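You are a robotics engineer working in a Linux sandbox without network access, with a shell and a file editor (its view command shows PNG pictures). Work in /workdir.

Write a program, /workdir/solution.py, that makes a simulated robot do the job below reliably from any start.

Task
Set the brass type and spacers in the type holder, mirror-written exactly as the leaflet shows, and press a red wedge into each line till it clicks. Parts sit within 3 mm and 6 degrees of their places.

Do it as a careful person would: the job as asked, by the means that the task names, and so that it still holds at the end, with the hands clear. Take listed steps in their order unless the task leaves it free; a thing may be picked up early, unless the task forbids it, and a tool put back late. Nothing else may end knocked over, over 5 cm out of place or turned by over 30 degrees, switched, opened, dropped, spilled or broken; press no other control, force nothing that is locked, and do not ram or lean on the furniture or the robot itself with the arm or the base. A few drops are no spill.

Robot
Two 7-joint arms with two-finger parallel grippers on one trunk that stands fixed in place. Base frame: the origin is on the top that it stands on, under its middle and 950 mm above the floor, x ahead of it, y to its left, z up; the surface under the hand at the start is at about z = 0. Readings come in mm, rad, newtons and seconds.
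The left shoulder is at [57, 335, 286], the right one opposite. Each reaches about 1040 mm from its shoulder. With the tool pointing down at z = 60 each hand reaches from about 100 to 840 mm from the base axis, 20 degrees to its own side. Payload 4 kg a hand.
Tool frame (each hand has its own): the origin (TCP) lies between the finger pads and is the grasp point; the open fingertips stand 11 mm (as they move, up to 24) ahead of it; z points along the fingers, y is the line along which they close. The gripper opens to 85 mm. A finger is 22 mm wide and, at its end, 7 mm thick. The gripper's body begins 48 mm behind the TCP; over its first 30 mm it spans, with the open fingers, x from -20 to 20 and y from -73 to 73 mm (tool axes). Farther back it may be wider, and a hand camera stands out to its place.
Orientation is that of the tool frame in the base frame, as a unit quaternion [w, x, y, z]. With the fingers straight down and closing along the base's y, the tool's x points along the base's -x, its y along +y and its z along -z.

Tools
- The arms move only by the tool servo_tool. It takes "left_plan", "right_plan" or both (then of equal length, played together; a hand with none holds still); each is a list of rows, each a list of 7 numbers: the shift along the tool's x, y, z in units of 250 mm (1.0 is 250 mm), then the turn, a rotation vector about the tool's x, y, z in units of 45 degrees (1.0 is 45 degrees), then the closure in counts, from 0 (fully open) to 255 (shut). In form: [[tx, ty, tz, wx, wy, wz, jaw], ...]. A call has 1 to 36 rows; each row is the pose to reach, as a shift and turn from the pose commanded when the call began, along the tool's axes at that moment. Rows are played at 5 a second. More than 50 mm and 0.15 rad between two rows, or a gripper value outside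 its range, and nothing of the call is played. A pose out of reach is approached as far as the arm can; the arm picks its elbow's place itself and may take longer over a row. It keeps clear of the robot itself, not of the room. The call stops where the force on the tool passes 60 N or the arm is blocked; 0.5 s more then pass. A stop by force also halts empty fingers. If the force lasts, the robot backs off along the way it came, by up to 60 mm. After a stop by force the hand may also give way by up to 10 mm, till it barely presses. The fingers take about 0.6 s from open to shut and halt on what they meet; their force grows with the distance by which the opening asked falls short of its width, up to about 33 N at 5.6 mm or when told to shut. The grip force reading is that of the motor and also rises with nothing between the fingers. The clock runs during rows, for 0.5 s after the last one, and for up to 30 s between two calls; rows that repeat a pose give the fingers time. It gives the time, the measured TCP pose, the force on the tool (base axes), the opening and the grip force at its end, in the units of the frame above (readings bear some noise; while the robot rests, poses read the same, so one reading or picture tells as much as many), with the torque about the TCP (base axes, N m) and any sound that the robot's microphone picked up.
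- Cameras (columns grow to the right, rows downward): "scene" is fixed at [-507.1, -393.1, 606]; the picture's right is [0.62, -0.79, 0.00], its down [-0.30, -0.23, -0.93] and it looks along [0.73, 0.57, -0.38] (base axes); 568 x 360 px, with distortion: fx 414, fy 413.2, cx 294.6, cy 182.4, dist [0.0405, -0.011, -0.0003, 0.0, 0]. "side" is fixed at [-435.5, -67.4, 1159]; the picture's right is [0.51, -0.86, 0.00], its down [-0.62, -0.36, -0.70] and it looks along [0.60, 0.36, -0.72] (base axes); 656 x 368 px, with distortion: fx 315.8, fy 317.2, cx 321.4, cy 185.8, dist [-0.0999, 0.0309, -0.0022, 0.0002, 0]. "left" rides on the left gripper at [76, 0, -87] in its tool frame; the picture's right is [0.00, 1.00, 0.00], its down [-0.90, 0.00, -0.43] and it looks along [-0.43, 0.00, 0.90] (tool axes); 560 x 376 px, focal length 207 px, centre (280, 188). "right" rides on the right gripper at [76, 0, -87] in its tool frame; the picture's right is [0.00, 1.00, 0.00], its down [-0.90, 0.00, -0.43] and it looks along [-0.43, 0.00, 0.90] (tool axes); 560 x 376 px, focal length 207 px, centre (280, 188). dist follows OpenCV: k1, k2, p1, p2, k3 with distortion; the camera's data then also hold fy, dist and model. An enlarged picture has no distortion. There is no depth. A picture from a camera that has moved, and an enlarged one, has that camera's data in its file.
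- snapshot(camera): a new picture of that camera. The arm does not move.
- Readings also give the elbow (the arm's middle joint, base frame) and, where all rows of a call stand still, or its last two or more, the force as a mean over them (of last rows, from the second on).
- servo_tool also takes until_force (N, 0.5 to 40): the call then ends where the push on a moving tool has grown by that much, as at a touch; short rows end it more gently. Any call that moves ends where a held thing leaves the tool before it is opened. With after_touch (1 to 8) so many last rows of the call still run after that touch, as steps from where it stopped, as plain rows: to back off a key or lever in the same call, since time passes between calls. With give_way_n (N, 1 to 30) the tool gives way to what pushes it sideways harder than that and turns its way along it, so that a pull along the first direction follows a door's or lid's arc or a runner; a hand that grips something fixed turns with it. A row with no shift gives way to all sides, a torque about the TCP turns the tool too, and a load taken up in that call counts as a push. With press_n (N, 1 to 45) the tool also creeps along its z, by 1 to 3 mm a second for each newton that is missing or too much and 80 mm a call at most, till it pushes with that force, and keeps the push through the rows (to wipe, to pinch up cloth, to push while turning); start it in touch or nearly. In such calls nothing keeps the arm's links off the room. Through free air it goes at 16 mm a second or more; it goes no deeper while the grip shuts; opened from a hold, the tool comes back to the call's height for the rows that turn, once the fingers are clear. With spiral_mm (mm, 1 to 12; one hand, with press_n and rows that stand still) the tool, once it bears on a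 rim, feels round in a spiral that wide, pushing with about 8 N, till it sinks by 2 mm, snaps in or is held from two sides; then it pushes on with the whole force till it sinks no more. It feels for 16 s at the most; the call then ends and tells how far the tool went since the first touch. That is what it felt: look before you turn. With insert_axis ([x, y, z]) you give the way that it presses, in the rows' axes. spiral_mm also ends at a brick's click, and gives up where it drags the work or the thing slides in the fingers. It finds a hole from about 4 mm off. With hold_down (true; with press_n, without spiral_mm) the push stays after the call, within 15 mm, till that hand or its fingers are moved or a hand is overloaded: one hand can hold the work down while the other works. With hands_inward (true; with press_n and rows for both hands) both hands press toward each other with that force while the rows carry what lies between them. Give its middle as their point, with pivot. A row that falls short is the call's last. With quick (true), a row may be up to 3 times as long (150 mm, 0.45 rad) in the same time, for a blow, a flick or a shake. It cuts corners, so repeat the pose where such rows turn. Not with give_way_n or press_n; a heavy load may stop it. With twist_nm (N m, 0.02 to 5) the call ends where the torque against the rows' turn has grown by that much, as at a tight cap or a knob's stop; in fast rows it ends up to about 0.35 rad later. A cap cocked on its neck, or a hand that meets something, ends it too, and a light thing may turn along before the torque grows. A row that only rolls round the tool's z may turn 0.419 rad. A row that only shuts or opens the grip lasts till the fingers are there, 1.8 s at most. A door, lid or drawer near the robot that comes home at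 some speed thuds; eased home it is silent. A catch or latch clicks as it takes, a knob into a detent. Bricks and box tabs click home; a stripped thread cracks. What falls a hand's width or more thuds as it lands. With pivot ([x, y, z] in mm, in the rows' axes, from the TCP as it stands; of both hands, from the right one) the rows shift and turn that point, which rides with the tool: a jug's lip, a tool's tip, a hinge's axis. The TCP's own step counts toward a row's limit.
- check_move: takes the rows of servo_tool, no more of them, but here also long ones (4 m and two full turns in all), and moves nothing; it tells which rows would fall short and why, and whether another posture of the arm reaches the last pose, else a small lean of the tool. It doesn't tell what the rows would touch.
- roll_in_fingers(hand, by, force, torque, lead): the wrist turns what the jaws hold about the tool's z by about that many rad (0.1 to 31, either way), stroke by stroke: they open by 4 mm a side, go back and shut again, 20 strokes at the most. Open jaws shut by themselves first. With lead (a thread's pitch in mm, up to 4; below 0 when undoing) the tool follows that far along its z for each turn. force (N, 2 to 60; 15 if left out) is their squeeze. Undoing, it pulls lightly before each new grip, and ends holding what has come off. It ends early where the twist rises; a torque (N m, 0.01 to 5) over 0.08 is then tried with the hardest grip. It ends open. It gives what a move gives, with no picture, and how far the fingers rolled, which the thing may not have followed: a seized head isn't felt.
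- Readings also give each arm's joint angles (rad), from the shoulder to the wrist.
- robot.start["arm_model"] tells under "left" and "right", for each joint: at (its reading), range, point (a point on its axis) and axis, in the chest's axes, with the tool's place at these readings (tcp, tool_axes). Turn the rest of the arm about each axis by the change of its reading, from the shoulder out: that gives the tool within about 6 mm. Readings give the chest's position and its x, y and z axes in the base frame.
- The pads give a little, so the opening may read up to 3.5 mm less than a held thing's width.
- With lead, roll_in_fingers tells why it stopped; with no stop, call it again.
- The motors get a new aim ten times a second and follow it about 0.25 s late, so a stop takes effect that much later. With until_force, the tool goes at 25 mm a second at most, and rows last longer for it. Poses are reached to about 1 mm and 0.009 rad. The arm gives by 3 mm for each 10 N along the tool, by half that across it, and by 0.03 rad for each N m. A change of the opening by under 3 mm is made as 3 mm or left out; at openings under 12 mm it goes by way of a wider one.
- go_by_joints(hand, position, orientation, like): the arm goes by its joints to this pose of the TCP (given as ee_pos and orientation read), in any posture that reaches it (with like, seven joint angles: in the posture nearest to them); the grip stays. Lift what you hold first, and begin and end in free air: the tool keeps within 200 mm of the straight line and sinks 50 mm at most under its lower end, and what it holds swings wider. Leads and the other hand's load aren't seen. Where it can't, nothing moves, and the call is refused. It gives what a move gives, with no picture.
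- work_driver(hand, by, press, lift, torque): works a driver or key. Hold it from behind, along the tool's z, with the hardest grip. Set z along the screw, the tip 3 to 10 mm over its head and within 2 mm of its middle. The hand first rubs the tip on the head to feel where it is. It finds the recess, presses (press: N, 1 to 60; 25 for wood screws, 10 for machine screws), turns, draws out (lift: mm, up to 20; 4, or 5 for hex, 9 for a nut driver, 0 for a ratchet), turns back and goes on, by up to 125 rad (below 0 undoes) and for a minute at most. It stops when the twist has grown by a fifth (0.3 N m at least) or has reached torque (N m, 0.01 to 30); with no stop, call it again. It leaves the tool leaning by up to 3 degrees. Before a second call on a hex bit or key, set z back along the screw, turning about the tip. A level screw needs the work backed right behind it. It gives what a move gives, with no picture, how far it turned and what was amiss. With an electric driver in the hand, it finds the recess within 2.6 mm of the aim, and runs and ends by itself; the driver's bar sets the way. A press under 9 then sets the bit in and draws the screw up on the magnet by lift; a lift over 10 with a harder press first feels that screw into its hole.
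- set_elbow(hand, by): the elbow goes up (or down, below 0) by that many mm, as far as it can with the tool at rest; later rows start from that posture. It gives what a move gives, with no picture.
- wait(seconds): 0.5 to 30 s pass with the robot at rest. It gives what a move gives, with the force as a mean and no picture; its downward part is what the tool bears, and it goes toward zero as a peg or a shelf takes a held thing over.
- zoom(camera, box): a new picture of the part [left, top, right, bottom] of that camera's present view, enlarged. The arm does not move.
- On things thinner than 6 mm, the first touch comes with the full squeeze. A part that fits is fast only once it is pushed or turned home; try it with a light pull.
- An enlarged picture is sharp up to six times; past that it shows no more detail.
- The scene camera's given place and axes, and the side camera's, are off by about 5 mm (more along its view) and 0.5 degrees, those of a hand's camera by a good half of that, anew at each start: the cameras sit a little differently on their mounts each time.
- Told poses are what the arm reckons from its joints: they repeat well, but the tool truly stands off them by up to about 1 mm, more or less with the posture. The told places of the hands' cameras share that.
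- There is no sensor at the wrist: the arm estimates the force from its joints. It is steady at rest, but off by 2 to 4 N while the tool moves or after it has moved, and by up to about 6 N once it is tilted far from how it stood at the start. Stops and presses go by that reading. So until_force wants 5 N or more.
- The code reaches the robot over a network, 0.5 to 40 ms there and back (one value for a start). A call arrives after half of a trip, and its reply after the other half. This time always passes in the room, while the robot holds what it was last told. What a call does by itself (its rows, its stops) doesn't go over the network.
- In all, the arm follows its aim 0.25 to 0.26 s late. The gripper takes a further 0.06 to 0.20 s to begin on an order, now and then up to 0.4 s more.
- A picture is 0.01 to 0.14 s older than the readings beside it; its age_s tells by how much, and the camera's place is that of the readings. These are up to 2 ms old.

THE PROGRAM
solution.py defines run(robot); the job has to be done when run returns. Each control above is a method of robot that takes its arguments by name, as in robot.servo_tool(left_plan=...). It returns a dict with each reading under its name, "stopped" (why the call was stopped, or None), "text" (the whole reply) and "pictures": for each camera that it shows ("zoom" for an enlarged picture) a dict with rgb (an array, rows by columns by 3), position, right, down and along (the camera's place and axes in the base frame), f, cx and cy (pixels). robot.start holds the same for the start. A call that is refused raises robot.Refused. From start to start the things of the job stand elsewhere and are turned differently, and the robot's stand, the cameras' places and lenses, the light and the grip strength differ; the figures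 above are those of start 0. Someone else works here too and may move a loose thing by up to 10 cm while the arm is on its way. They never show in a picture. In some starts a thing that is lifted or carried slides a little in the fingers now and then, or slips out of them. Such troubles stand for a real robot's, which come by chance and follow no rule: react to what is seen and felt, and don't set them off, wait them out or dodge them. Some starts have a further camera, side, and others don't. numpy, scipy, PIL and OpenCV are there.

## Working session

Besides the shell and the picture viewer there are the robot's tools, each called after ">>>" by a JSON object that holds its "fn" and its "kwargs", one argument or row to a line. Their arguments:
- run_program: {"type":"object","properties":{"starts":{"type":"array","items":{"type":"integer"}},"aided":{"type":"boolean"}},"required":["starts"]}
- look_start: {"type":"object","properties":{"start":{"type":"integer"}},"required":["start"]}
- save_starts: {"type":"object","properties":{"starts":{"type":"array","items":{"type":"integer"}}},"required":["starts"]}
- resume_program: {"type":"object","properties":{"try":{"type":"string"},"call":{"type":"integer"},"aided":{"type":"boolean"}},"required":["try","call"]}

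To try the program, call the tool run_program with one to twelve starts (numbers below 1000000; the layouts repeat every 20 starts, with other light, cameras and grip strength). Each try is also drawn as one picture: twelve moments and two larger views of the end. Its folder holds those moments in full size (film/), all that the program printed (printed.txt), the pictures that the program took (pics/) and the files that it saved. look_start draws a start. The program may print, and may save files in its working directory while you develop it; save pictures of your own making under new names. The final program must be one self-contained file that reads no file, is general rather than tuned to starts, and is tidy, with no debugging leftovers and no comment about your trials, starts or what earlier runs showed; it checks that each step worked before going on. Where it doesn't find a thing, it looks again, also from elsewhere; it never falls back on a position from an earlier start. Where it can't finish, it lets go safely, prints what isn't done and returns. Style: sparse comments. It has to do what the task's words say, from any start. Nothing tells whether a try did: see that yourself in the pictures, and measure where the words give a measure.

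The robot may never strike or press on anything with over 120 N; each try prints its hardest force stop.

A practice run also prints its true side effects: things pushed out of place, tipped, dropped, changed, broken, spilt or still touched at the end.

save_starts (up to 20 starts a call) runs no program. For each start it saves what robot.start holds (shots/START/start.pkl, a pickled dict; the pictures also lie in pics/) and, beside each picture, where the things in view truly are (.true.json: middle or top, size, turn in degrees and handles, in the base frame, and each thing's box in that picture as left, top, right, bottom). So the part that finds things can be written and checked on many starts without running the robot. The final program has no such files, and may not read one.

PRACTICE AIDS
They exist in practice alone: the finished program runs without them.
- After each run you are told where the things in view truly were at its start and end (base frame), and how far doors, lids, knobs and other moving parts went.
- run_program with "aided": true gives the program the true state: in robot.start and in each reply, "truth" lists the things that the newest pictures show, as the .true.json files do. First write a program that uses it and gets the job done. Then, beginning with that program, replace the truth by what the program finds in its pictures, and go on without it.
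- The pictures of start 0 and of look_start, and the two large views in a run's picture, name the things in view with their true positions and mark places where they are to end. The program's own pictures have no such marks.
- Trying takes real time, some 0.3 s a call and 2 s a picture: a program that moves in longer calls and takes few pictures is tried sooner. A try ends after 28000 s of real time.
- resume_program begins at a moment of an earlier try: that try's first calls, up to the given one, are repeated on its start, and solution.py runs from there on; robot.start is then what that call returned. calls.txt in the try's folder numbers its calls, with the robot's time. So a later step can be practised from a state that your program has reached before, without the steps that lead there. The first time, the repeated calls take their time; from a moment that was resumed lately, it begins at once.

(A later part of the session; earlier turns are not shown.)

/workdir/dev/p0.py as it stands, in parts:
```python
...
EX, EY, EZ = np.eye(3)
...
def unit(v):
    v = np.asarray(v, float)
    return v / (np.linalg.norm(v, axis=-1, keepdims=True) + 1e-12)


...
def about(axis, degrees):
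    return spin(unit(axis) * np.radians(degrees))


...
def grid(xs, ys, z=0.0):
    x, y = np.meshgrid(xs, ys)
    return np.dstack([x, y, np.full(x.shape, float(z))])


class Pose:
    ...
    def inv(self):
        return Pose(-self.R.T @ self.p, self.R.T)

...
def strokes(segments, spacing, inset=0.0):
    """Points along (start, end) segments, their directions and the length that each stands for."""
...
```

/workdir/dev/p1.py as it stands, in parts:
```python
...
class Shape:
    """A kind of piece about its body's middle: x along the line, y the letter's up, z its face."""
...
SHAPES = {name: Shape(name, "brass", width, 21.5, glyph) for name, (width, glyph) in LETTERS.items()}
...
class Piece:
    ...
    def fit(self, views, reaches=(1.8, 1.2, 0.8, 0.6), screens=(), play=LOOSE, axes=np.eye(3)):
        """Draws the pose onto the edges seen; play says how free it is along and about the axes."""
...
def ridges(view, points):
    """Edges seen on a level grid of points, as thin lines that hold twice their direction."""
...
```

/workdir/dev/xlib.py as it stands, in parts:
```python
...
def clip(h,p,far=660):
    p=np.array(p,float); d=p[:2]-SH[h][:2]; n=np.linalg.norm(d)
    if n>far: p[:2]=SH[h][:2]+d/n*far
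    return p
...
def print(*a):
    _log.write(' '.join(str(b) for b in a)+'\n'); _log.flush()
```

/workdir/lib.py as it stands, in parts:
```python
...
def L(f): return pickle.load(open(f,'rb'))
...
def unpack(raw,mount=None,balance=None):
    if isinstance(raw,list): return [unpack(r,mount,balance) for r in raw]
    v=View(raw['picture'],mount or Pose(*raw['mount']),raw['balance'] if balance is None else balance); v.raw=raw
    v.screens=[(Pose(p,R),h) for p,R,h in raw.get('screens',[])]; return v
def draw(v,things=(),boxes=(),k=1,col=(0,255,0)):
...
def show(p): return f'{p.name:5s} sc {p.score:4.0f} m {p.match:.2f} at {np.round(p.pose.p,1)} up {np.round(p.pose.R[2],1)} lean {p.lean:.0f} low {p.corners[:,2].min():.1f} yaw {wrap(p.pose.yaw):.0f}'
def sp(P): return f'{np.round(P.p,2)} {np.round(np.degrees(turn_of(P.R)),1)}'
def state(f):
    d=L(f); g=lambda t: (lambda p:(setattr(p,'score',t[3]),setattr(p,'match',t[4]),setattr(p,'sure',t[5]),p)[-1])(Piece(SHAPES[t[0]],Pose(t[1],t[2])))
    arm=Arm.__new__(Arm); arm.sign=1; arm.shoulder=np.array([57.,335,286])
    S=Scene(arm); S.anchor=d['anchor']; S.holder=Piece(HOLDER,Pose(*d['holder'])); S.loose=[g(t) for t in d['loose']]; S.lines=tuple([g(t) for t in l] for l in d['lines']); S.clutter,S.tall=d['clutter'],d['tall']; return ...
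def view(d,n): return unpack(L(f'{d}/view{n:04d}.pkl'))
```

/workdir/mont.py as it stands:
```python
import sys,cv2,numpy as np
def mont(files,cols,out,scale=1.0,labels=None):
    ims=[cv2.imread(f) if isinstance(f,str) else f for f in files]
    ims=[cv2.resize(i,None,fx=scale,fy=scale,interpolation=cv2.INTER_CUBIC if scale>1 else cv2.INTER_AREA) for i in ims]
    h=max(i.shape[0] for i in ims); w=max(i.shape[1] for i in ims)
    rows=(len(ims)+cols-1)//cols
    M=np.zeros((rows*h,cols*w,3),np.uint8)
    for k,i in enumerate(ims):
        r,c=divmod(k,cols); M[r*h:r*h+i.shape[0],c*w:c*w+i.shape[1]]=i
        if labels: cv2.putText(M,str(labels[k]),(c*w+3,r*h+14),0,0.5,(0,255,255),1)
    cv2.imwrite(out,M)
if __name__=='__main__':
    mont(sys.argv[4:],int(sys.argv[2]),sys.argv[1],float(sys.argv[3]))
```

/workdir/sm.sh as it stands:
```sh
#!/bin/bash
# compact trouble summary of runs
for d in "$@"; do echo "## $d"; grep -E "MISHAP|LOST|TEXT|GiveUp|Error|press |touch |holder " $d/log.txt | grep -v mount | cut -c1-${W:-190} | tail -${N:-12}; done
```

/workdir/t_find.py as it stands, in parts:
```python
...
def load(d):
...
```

View /workdir/runs/011_start19/film.png

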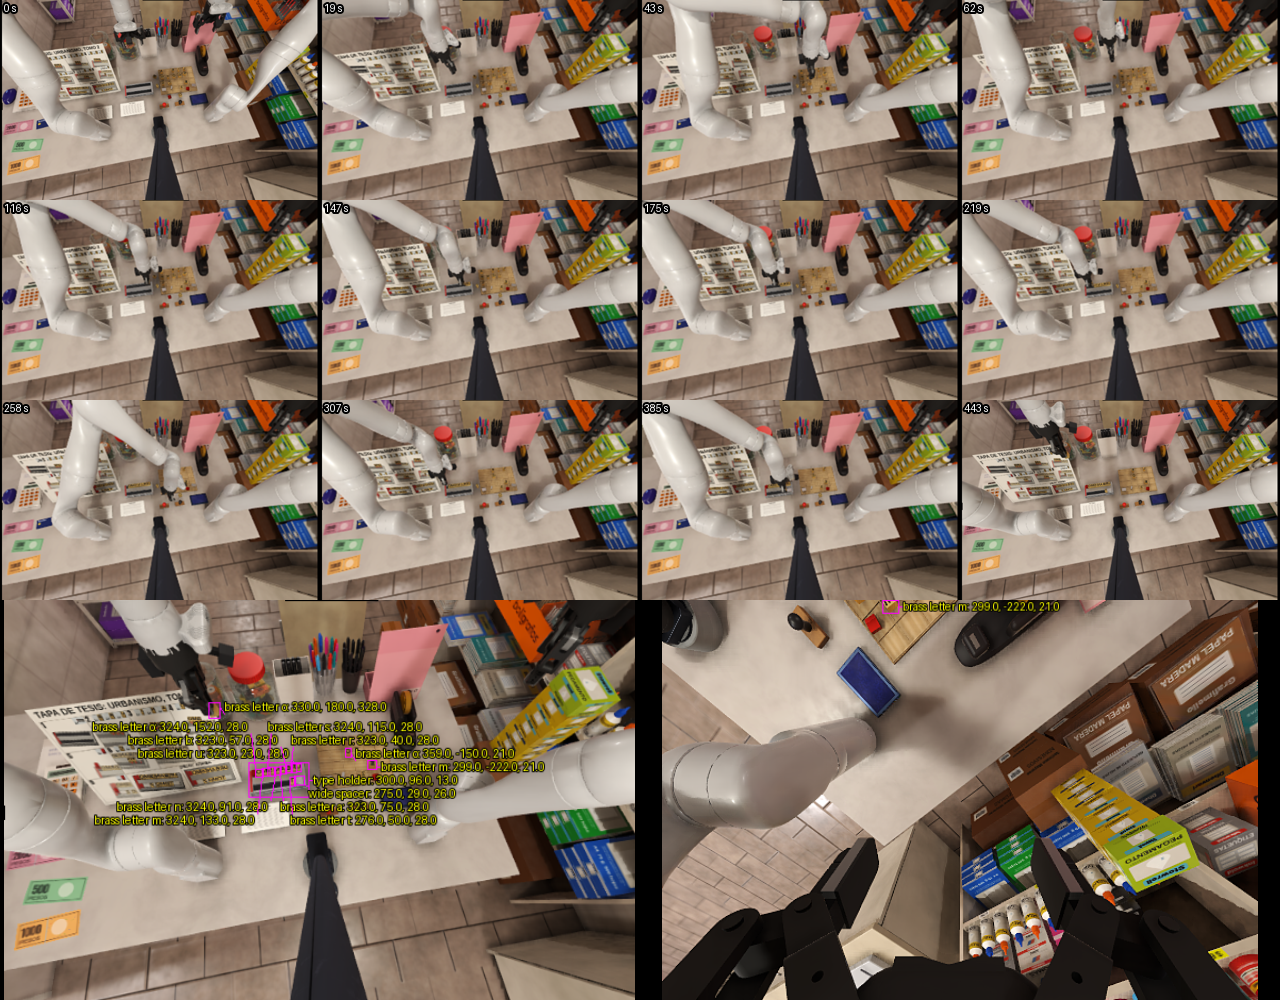

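```bash
cd /workdir; cat > t5.py <<'E'
from lib import *
d='runs/011_start19'; S=state(d+'/state_T_0297.pkl')
ims=[draw(view(d,n),[S.holder]+S.placed) for n in (283,297,305,307)]
mont(ims,2,'v/a.png',1.2)
print([sp(p.pose) for p in S.lines[0]])
E
python t5.py; ls runs/011_start19/view02[0-9]*; grep -n "" runs/011_start19/log.txt | grep -E "SET|channel" | cut -c1-110 | head -50
```

```text
['[72.83 24.   28.25] [0. 0. 0.]', '[56.24 24.   28.25] [0. 0. 0.]', '[39.01 24.   28.25] [0. 0. 0.]', '[21.31 24.   28.25] [0. 0. 0.]', '[ 4.94 24.   28.25] [0. 0. 0.]', '[-7.55 24.   28.25] [0. 0. 0.]', '[-19.55  24.    28.25] [0. 0. 0.]', '[-36.53  24.    28.25] [0. 0. 0.]', '[-55.99  24.    28.25] [0. 0. 0.]', '[-73.29  24.    28.15] [0. 0. 0.]']
runs/011_start19/view0200.pkl
runs/011_start19/view0206.pkl
runs/011_start19/view0211.pkl
runs/011_start19/view0215.pkl
runs/011_start19/view0222.pkl
runs/011_start19/view0227.pkl
runs/011_start19/view0230.pkl
runs/011_start19/view0237.pkl
runs/011_start19/view0248.pkl
runs/011_start19/view0251.pkl
runs/011_start19/view0253.pkl
runs/011_start19/view0255.pkl
runs/011_start19/view0257.pkl
runs/011_start19/view0259.pkl
runs/011_start19/view0265.pkl
runs/011_start19/view0267.pkl
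runs/011_start19/view0269.pkl
runs/011_start19/view0275.pkl
runs/011_start19/view0277.pkl
runs/011_start19/view0283.pkl
runs/011_start19/view0285.pkl
runs/011_start19/view0287.pkl
runs/011_start19/view0289.pkl
runs/011_start19/view0291.pkl
runs/011_start19/view0297.pkl
runs/011_start19/view0299.pkl
29:[71 333] channel 0.80 [-0.89 -0.13  0.  ] [-0.  -0.   0.1]
32:[77 345] channel 0.79 [0.11 0.48 0.  ] [-0.   0.  -0.1]
33:[77 345] SET U 0.63 [ 0.46  0.23 -0.  ] [-0.  -0.   0.2]
39:[85 367] channel 0.81 [ 0.1  -0.24  0.  ] [-0.  -0.   0.1]
42:[91 376] channel 0.82 [-0.2   0.06  0.  ] [-0. -0.  0.]
43:[91 376] SET R 0.79 [ 0.13 -0.31 -0.  ] [ 0.   0.  -0.3]
49:[99 393] channel 0.81 [ 0.18 -0.33  0.  ] [-0. -0. -0.]
52:[105 404] channel 0.80 [-0.14  0.62  0.  ] [-0. -0. -0.]
53:[105 404] SET B 0.80 [-0.33 -0.25 -0.  ] [-0. -0.  0.]
59:[113 421] channel 0.80 [ 0.16 -0.38  0.  ] [-0. -0.  0.]
62:[119 432] channel 0.84 [0.1  0.13 0.  ] [-0. -0. -0.]
63:[119 432] SET A 0.79 [-0.51 -0.25 -0.  ] [ 0.   0.  -0.5]
69:[127 451] channel 0.84 [0.1  0.05 0.  ] [-0. -0.  0.]
72:[133 465] channel 0.84 [ 0.07 -0.    0.  ] [-0. -0. -0.]
73:[133 465] SET N 0.75 [ 0.06  0.15 -0.  ] [ 0.   0.  -0.1]
79:[141 482] channel 0.85 [-0.02  0.1  -0.  ] [-0. -0.  0.]
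82:[147 495] channel 0.82 [ 0.1  -0.46  0.  ] [-0. -0. -0.]
83:[147 495] SET I 0.87 [-0.56 -0.18 -0.  ] [ 0.   0.  -0.3]
89:[155 511] channel 0.84 [0.09 0.11 0.  ] [-0.  0. -0.]
92:[161 521] channel 0.83 [ 0.1  -0.13  0.  ] [-0.  0.  0.]
93:[161 521] SET S 0.80 [ 0.15  0.28 -0.  ] [-0.  -0.   0.1]
99:[169 537] channel 0.85 [-0.76  0.2   0.  ] [-0.  0.  0.]
102:[175 547] channel 0.83 [0.03 0.1  0.  ] [-0. -0.  0.]
103:[175 547] SET M 0.78 [ 0.37 -0.09 -0.  ] [ 0.   0.  -0.3]
109:[183 569] channel 0.83 [ 0.29 -0.14  0.  ] [-0.  0. -0.]
112:[189 582] channel 0.81 [-0.19 -0.04  0.  ] [-0.  0. -0.]
113:[189 582] SET O 0.84 [-0.63 -0.14 -0.  ] [ 0. -0. -0.]
132:[237 722] channel 0.80 [-0.12  0.12  0.  ] [-0.   0.  -0.1]
139:[248 754] channel 0.81 [ 0.17 -0.08  0.  ] [-0.   0.   0.1]
140:[248 754] SET wedge 0.57 [-0.43 -0.15 -0.  ] [-0.  -0.   0.1]
147:[265 804] channel 0.53 [0.42 0.31 0.  ] [-0.   0.  -0.2]
150:[269 823] channel 0.87 [-1.1   0.49  0.  ] [-0.  -0.   0.1]
153:[275 834] channel 0.53 [0.03 0.14 0.  ] [-0.  -0.  -0.2]
154:[275 834] SET wide 0.43 [ 0.57  0.21 -0.  ] [ 0.  -0.   0.8]
160:[283 847] channel 0.47 [ 0.    0.03 -0.  ] [-0.   0.  -0.2]
163:[287 863] channel 0.53 [-0.01  0.76  0.  ] [-0.  -0.   0.4]
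166:[291 880] channel 0.55 [-0.01  0.95  0.  ] [-0.  -0.   0.5]
169:[297 890] channel 0.47 [-0.  -0.1  0. ] [-0.  -0.  -0.4]
170:[297 890] SET T 0.76 [-1.18 -0.03 -0.  ] [ 0. -0.  0.]
176:[305 909] channel 0.40 [-0.   -0.31 -0.  ] [-0.   0.  -0.1]
179:[309 925] channel 0.42 [-0.   0.9 -0. ] [0.  0.  0.1]
182:[313 943] channel 0.45 [-0.01  0.96  0.  ] [-0.   0.   0.7]
185:[317 961] channel 0.44 [-0.    0.79 -0.  ] [0.  0.  0.1]
188:[321 978] channel 0.42 [-0.    0.71 -0.  ] [0.  0.  0.3]
191:[325 994] channel 0.49 [-0.01  1.18 -0.  ] [0.  0.  0.7]
```

View /workdir/v/a.png

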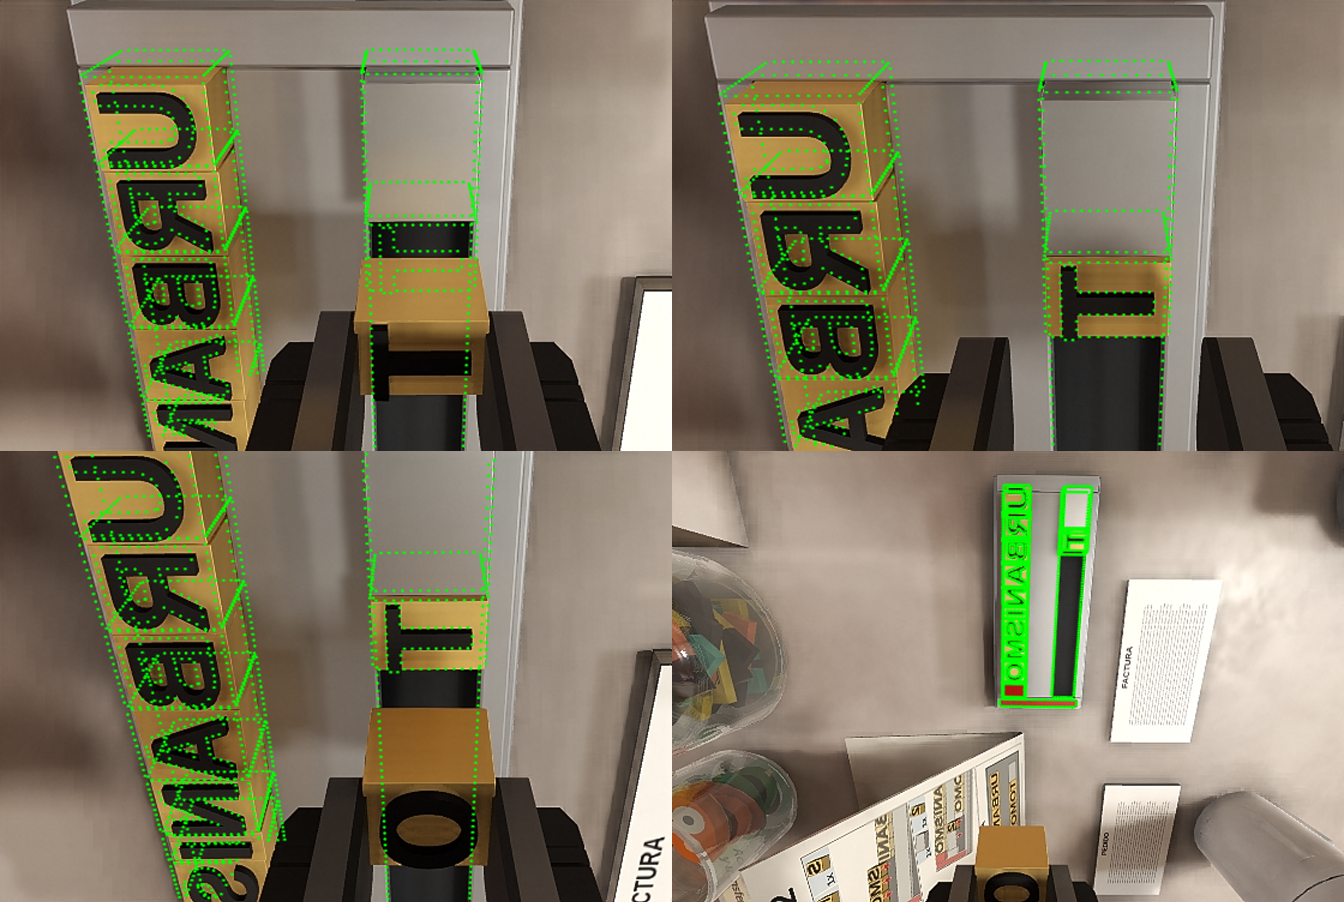

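```bash
cd /workdir; cat > t6.py <<'E'
import json,glob
from collections import Counter
for s in range(20):
    T={}
    for f in glob.glob(f'shots/{s}/pics/*.true.json'):
        d=json.load(open(f)); d=d if isinstance(d,list) else d.get('things',d)
        for t in d: T[(t['name'],tuple(t.get('centre',t.get('top',[0]))))]=t
    h=[t for t in T.values() if 'holder' in t['name']][0]
    print(s,h['centre'][:2],h['yaw'],len(T),[(t['name'].replace('brass letter ',''),round(t['tilt'])) for t in T.values() if t.get('tilt',0)>3])
E
python t6.py; ./sm.sh runs/011_start13 runs/011_start14 runs/011_start15 runs/011_start8 | cut -c1-150 | grep -v " holder "
```

```text
0 [319.0, 142.0] -95.0 16 [('a', 90), ('m', 90), ('m', 90)]
1 [300.0, 190.0] -90.0 16 [('s', 90)]
2 [368.0, 294.0] -86.0 16 [('m', 90)]
3 [358.0, 243.0] -92.0 16 [('o', 90)]
4 [301.0, 95.0] -86.0 16 [('s', 90), ('o', 90)]
5 [375.0, 189.0] -88.0 16 [('r', 90)]
6 [316.0, 243.0] -95.0 16 []
7 [348.0, 197.0] -90.0 16 []
8 [294.0, 96.0] -92.0 16 [('u', 90), ('i', 90)]
9 [365.0, 296.0] -86.0 16 [('n', 90)]
10 [350.0, 140.0] -90.0 16 [('o', 90)]
11 [291.0, 143.0] -95.0 16 []
12 [350.0, 190.0] -90.0 16 []
13 [303.0, 191.0] -89.0 16 [('a', 90)]
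14 [300.0, 240.0] -90.0 16 [('o', 28)]
15 [350.0, 190.0] -90.0 16 [('s', 28), ('t', 90)]
16 [350.0, 140.0] -90.0 16 []
17 [355.0, 196.0] -94.0 16 [('o', 20)]
18 [357.0, 145.0] -84.0 16 [('a', 90)]
19 [300.0, 96.0] -90.0 16 []
## runs/011_start13
[305 949] touch [ 0.64 -0.98 -0.09] [-0.2 -0.4  0.5]
[306 955] TEXT ['heard: snap']
[306 955] press 15 [ 0.58 -0.74 -1.19] [-1.3  0.7 16.7] None
[307 959] press 30 [ 0.58 -0.74 -1.29] [-2.6  1.8 29.7] None
[308 963] press 45 [ 0.54 -0.74 -1.39] [-3.9  3.2 45.8] None
    raise GiveUp(f"the {shape.name} would not go into its line")
<run_path>.GiveUp: the wide would not go into its line
## runs/011_start14
[214 666] press 15 [ 0.72  0.48 -0.04] [-1.6  2.6 15. ] None
[215 671] TEXT ['heard: snap']
[215 671] press 30 [ 0.26  0.81 -1.44] [-4.4  3.2 31.5] None
[216 677] press 45 [ 0.33  0.81 -1.44] [-5.7  3.4 44.4] None
    raise GiveUp(f"the {shape.name} would not go into its line")
<run_path>.GiveUp: the wide would not go into its line
## runs/011_start15
[294 903] TEXT ['heard: snap']
[294 903] press 30 [ 0.26  0.26 -1.71] [-4.7  2.  29.3] None
[295 906] press 45 [ 0.2   0.37 -1.82] [-7.7  2.6 45.2] None
    raise GiveUp(f"the {shape.name} would not go into its line")
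<run_path>.GiveUp: the T would not go into its line
## runs/011_start8
[147 522] TEXT ['left hand out of reach, approached as far as the arm can: row 14 (row 14: joint 7 at its end (1 is at the shoulder); short by 5.0 mm 
```

```bash
cd /workdir; cp -r dev dev_011; cat > hunt.py <<'E'
def box_turns(step=13):
    """Orientations that cover every way in which a box can lie."""
    turns = []
    for lean in np.arange(0, 90 + 1e-6, 90 / round(90 / step)):
        for way in np.linspace(0, 360 - 180 * (lean > 89), max(1, round((360 - 180 * (lean > 89)) * np.sin(np.radians(lean)) / step)), endpoint=False):
            tip = about(about(EZ, way) @ EX, lean)
            turns += [tip @ about(EZ, yaw) for yaw in np.linspace(0, 180, round(180 / step), endpoint=False)]
    return np.array(turns)

TURNS = box_turns()
print(len(TURNS))

def hunt(views, shape, spot, screens=(), count=12):
    """Likely poses of a box like the shape's, lying any way near the spot."""
    step, bins, reach, radius = 1.25, 12, 20, 17
    rank = np.arange(-reach - radius, reach + radius + 1) * step
    places = np.vstack([grid(*(c + np.arange(-15, 15.1, 1.5) for c in spot[:2]), z).reshape(-1, 3) for z in spot[2] + np.arange(-12, 12.1, 1.5) if z > 3])
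    corners = shape.half * [[x, y, z] for x in (-1, 1) for y in (-1, 1) for z in (-1, 1)]
    ends = [(a, b) for a in corners for b in corners if (a < b).sum() == 1 and (a != b).sum() == 1]
    points, along, lengths = strokes(ends, 5)
    sides = np.sign(points) * (np.abs(points) > shape.half - 1e-6)
    total = np.zeros((len(TURNS), len(places)), np.float32)
    for view in views:
        axis = unit(spot - view.pose.p)
        right = unit(np.cross(view.pose.R[:, 1], axis))
        frame = Pose(spot, np.c_[right, np.cross(axis, right), axis])
        fine = np.arange(2 * len(rank) - 1) * step / 2 + rank[0]
        field = ridges(view, frame(grid(fine, fine)))
        maps = []
        for angle in np.arange(bins) * 2 * np.pi / bins:
            lit = np.clip(-field[..., :2] @ np.float32([np.cos(angle), np.sin(angle)]), 0, 0.8)
            lit = cv2.GaussianBlur(cv2.dilate(lit, np.ones((3, 3))), (0, 0), 1.5)
            maps.append(lit[::2, ::2])
        maps = np.array(maps); maps -= 0.5 * maps.mean(0)
        windows = np.lib.stride_tricks.sliding_window_view(maps, (2 * reach + 1,) * 2, (1, 2))
        R = frame.R.T @ TURNS
        at, way = points @ R.transpose(0, 2, 1), along @ R.transpose(0, 2, 1)
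        depth = np.linalg.norm(spot - view.pose.p)
        col, row = np.moveaxis(np.round(at[..., :2] * depth / (depth + at[..., 2:]) / step).astype(int).clip(-radius, radius) + radius, -1, 0)
        kind = np.round(np.arctan2(way[..., 1], way[..., 0]) * bins / np.pi).astype(int) % bins
        weight = np.float32((sides * R[:, None, 2] < -0.05).any(2) * lengths * np.linalg.norm(way[..., :2], axis=2))
        weight /= weight.sum(1, keepdims=True)
        score = sum(windows[kind[:, i], row[:, i], col[:, i]] * weight[:, i, None, None] for i in range(len(points)))
        local = frame.inv()(places)
        col, row = np.round(local[:, :2] * depth / (depth + local[:, 2:]) / step).astype(int).clip(-reach, reach).T + reach
        total += score[:, row, col]
    best, found = total.max(1), []
    for k in np.argsort(-best)[:200]:
        pose = Pose(places[total[k].argmax()], TURNS[k])
        if len(found) < count and all(np.linalg.norm(pose.p - other.p) > 4 or (np.abs(np.diag(pose.R.T @ other.R)) < 0.96).any() for _, other in found):
            found.append((best[k] / len(views), pose))
    return found
E
cat > t7.py <<'E'
from lib import *
exec(open('hunt.py').read())
d=L('runs/011_start2/near0197.pkl'); V=unpack(d['views']); print(d['spot'])
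for name in ('B','2'):
  t=time.time(); F=hunt(V,SHAPES[name],np.array([437,166,16.])); print(time.time()-t)
  blank=Shape('x','brass',2*SHAPES[name].half[0],21.5)
  P=[]
  for s,p in F:
    q=Piece(blank,p).fit(V,(2.5,1.8,1.2,0.8,0.6)); P.append(q); print('%.2f'%s,np.round(p.p),show(q))
  if name=='B': mont([draw(v,[max(P,key=lambda p:p.score)]) for v in V],2,'v/a.png')
E
python t7.py
```

```text
1736
[458.83 190.93   6.34]
0.9013245105743408
0.28 [442. 166.  16.] x     sc   29 m 0.57 at [441.8 165.2  16.3] up [0.8 0.5 0.4] lean 39 low 0.4 yaw 132
0.28 [442. 166.  16.] x     sc   29 m 0.57 at [441.7 165.2  16.3] up [ 0.8 -0.4  0.5] lean 40 low 0.4 yaw 56
0.27 [444. 174.  19.] x     sc   -7 m 0.25 at [444.4 173.2  18.4] up [-1.  -0.2  0.2] lean 15 low 6.5 yaw 53
0.27 [443. 174.  19.] x     sc   -8 m 0.24 at [443.6 173.7  17.7] up [ 1.  -0.2  0. ] lean 12 low 7.3 yaw 142
0.26 [443. 174.  13.] x     sc  -10 m 0.23 at [443.1 173.3  14.3] up [-1.   0.1  0.2] lean 14 low 2.8 yaw 47
0.26 [443. 166.  13.] x     sc   31 m 0.60 at [441.8 165.1  16.3] up [0.8 0.5 0.4] lean 40 low 0.4 yaw 132
0.26 [444. 170.  16.] x     sc  -10 m 0.22 at [444.4 171.   16.7] up [-1.  -0.3  0.1] lean 16 low 5.2 yaw 51
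0.26 [444. 174.  14.] x     sc  -12 m 0.21 at [444.3 174.   15.8] up [ 0.3 -0.   1. ] lean 16 low 3.0 yaw 48
0.25 [449. 170.  10.] x     sc  -13 m 0.21 at [448.8 171.1  11.3] up [ 0.2 -0.4  0.9] lean 27 low -4.0 yaw 51
0.25 [444. 174.  14.] x     sc  -13 m 0.20 at [444.6 173.8  15.2] up [0.3 1.  0. ] lean 16 low 2.7 yaw 137
0.25 [444. 174.  19.] x     sc   -9 m 0.24 at [444.2 173.1  19. ] up [ 0.1 -0.2  1. ] lean 12 low 5.7 yaw 143
0.25 [444. 169.  12.] x     sc   -2 m 0.29 at [444.5 168.6  11.3] up [-0.   1.   0.3] lean 16 low -2.0 yaw 44
0.7628352642059326
0.30 [442. 166.  19.] x     sc   31 m 0.58 at [441.8 166.3  17.8] up [0.8 0.5 0.4] lean 40 low 3.1 yaw 132
0.28 [450. 170.   6.] x     sc   -8 m 0.24 at [450.5 170.5   6.8] up [0.2 0.9 0.4] lean 27 low -8.2 yaw 85
0.28 [442. 168.  18.] x     sc   26 m 0.55 at [441.7 166.3  17.7] up [ 0.8 -0.4  0.5] lean 40 low 3.1 yaw 56
0.27 [444. 174.  22.] x     sc  -10 m 0.22 at [444.1 173.7  20.3] up [-1.  -0.1  0.3] lean 16 low 10.2 yaw 54
0.27 [448. 174.  10.] x     sc  -13 m 0.22 at [447.2 172.9   9. ] up [0.2 1.  0.2] lean 17 low -4.5 yaw 109
0.26 [443. 174.  14.] x     sc   -7 m 0.25 at [443.6 173.6  13.3] up [-0.9 -0.4  0.2] lean 25 low 1.3 yaw 130
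0.26 [444. 174.  19.] x     sc   -7 m 0.24 at [444.8 173.2  18. ] up [ 1.  -0.3  0.1] lean 18 low 7.8 yaw 142
0.26 [442. 169.  19.] x     sc   10 m 0.39 at [441.6 167.4  18.9] up [0.8 0.4 0.3] lean 33 low 5.4 yaw 135
0.26 [448. 174.  13.] x     sc  -14 m 0.19 at [447.5 173.8  13.4] up [ 0.1 -0.3  1. ] lean 15 low 0.1 yaw 55
0.25 [444. 174.  16.] x     sc   -6 m 0.25 at [444.5 173.2  16.3] up [-0.9 -0.1  0.3] lean 20 low 5.9 yaw 50
0.25 [449. 170.  10.] x     sc  -13 m 0.21 at [449.7 170.5   9.4] up [ 0.2 -0.4  0.9] lean 27 low -5.7 yaw 61
0.25 [443. 175.  13.] x     sc  -12 m 0.22 at [443.4 174.4  13. ] up [-0.9  0.3  0.4] lean 32 low -0.3 yaw 48
```

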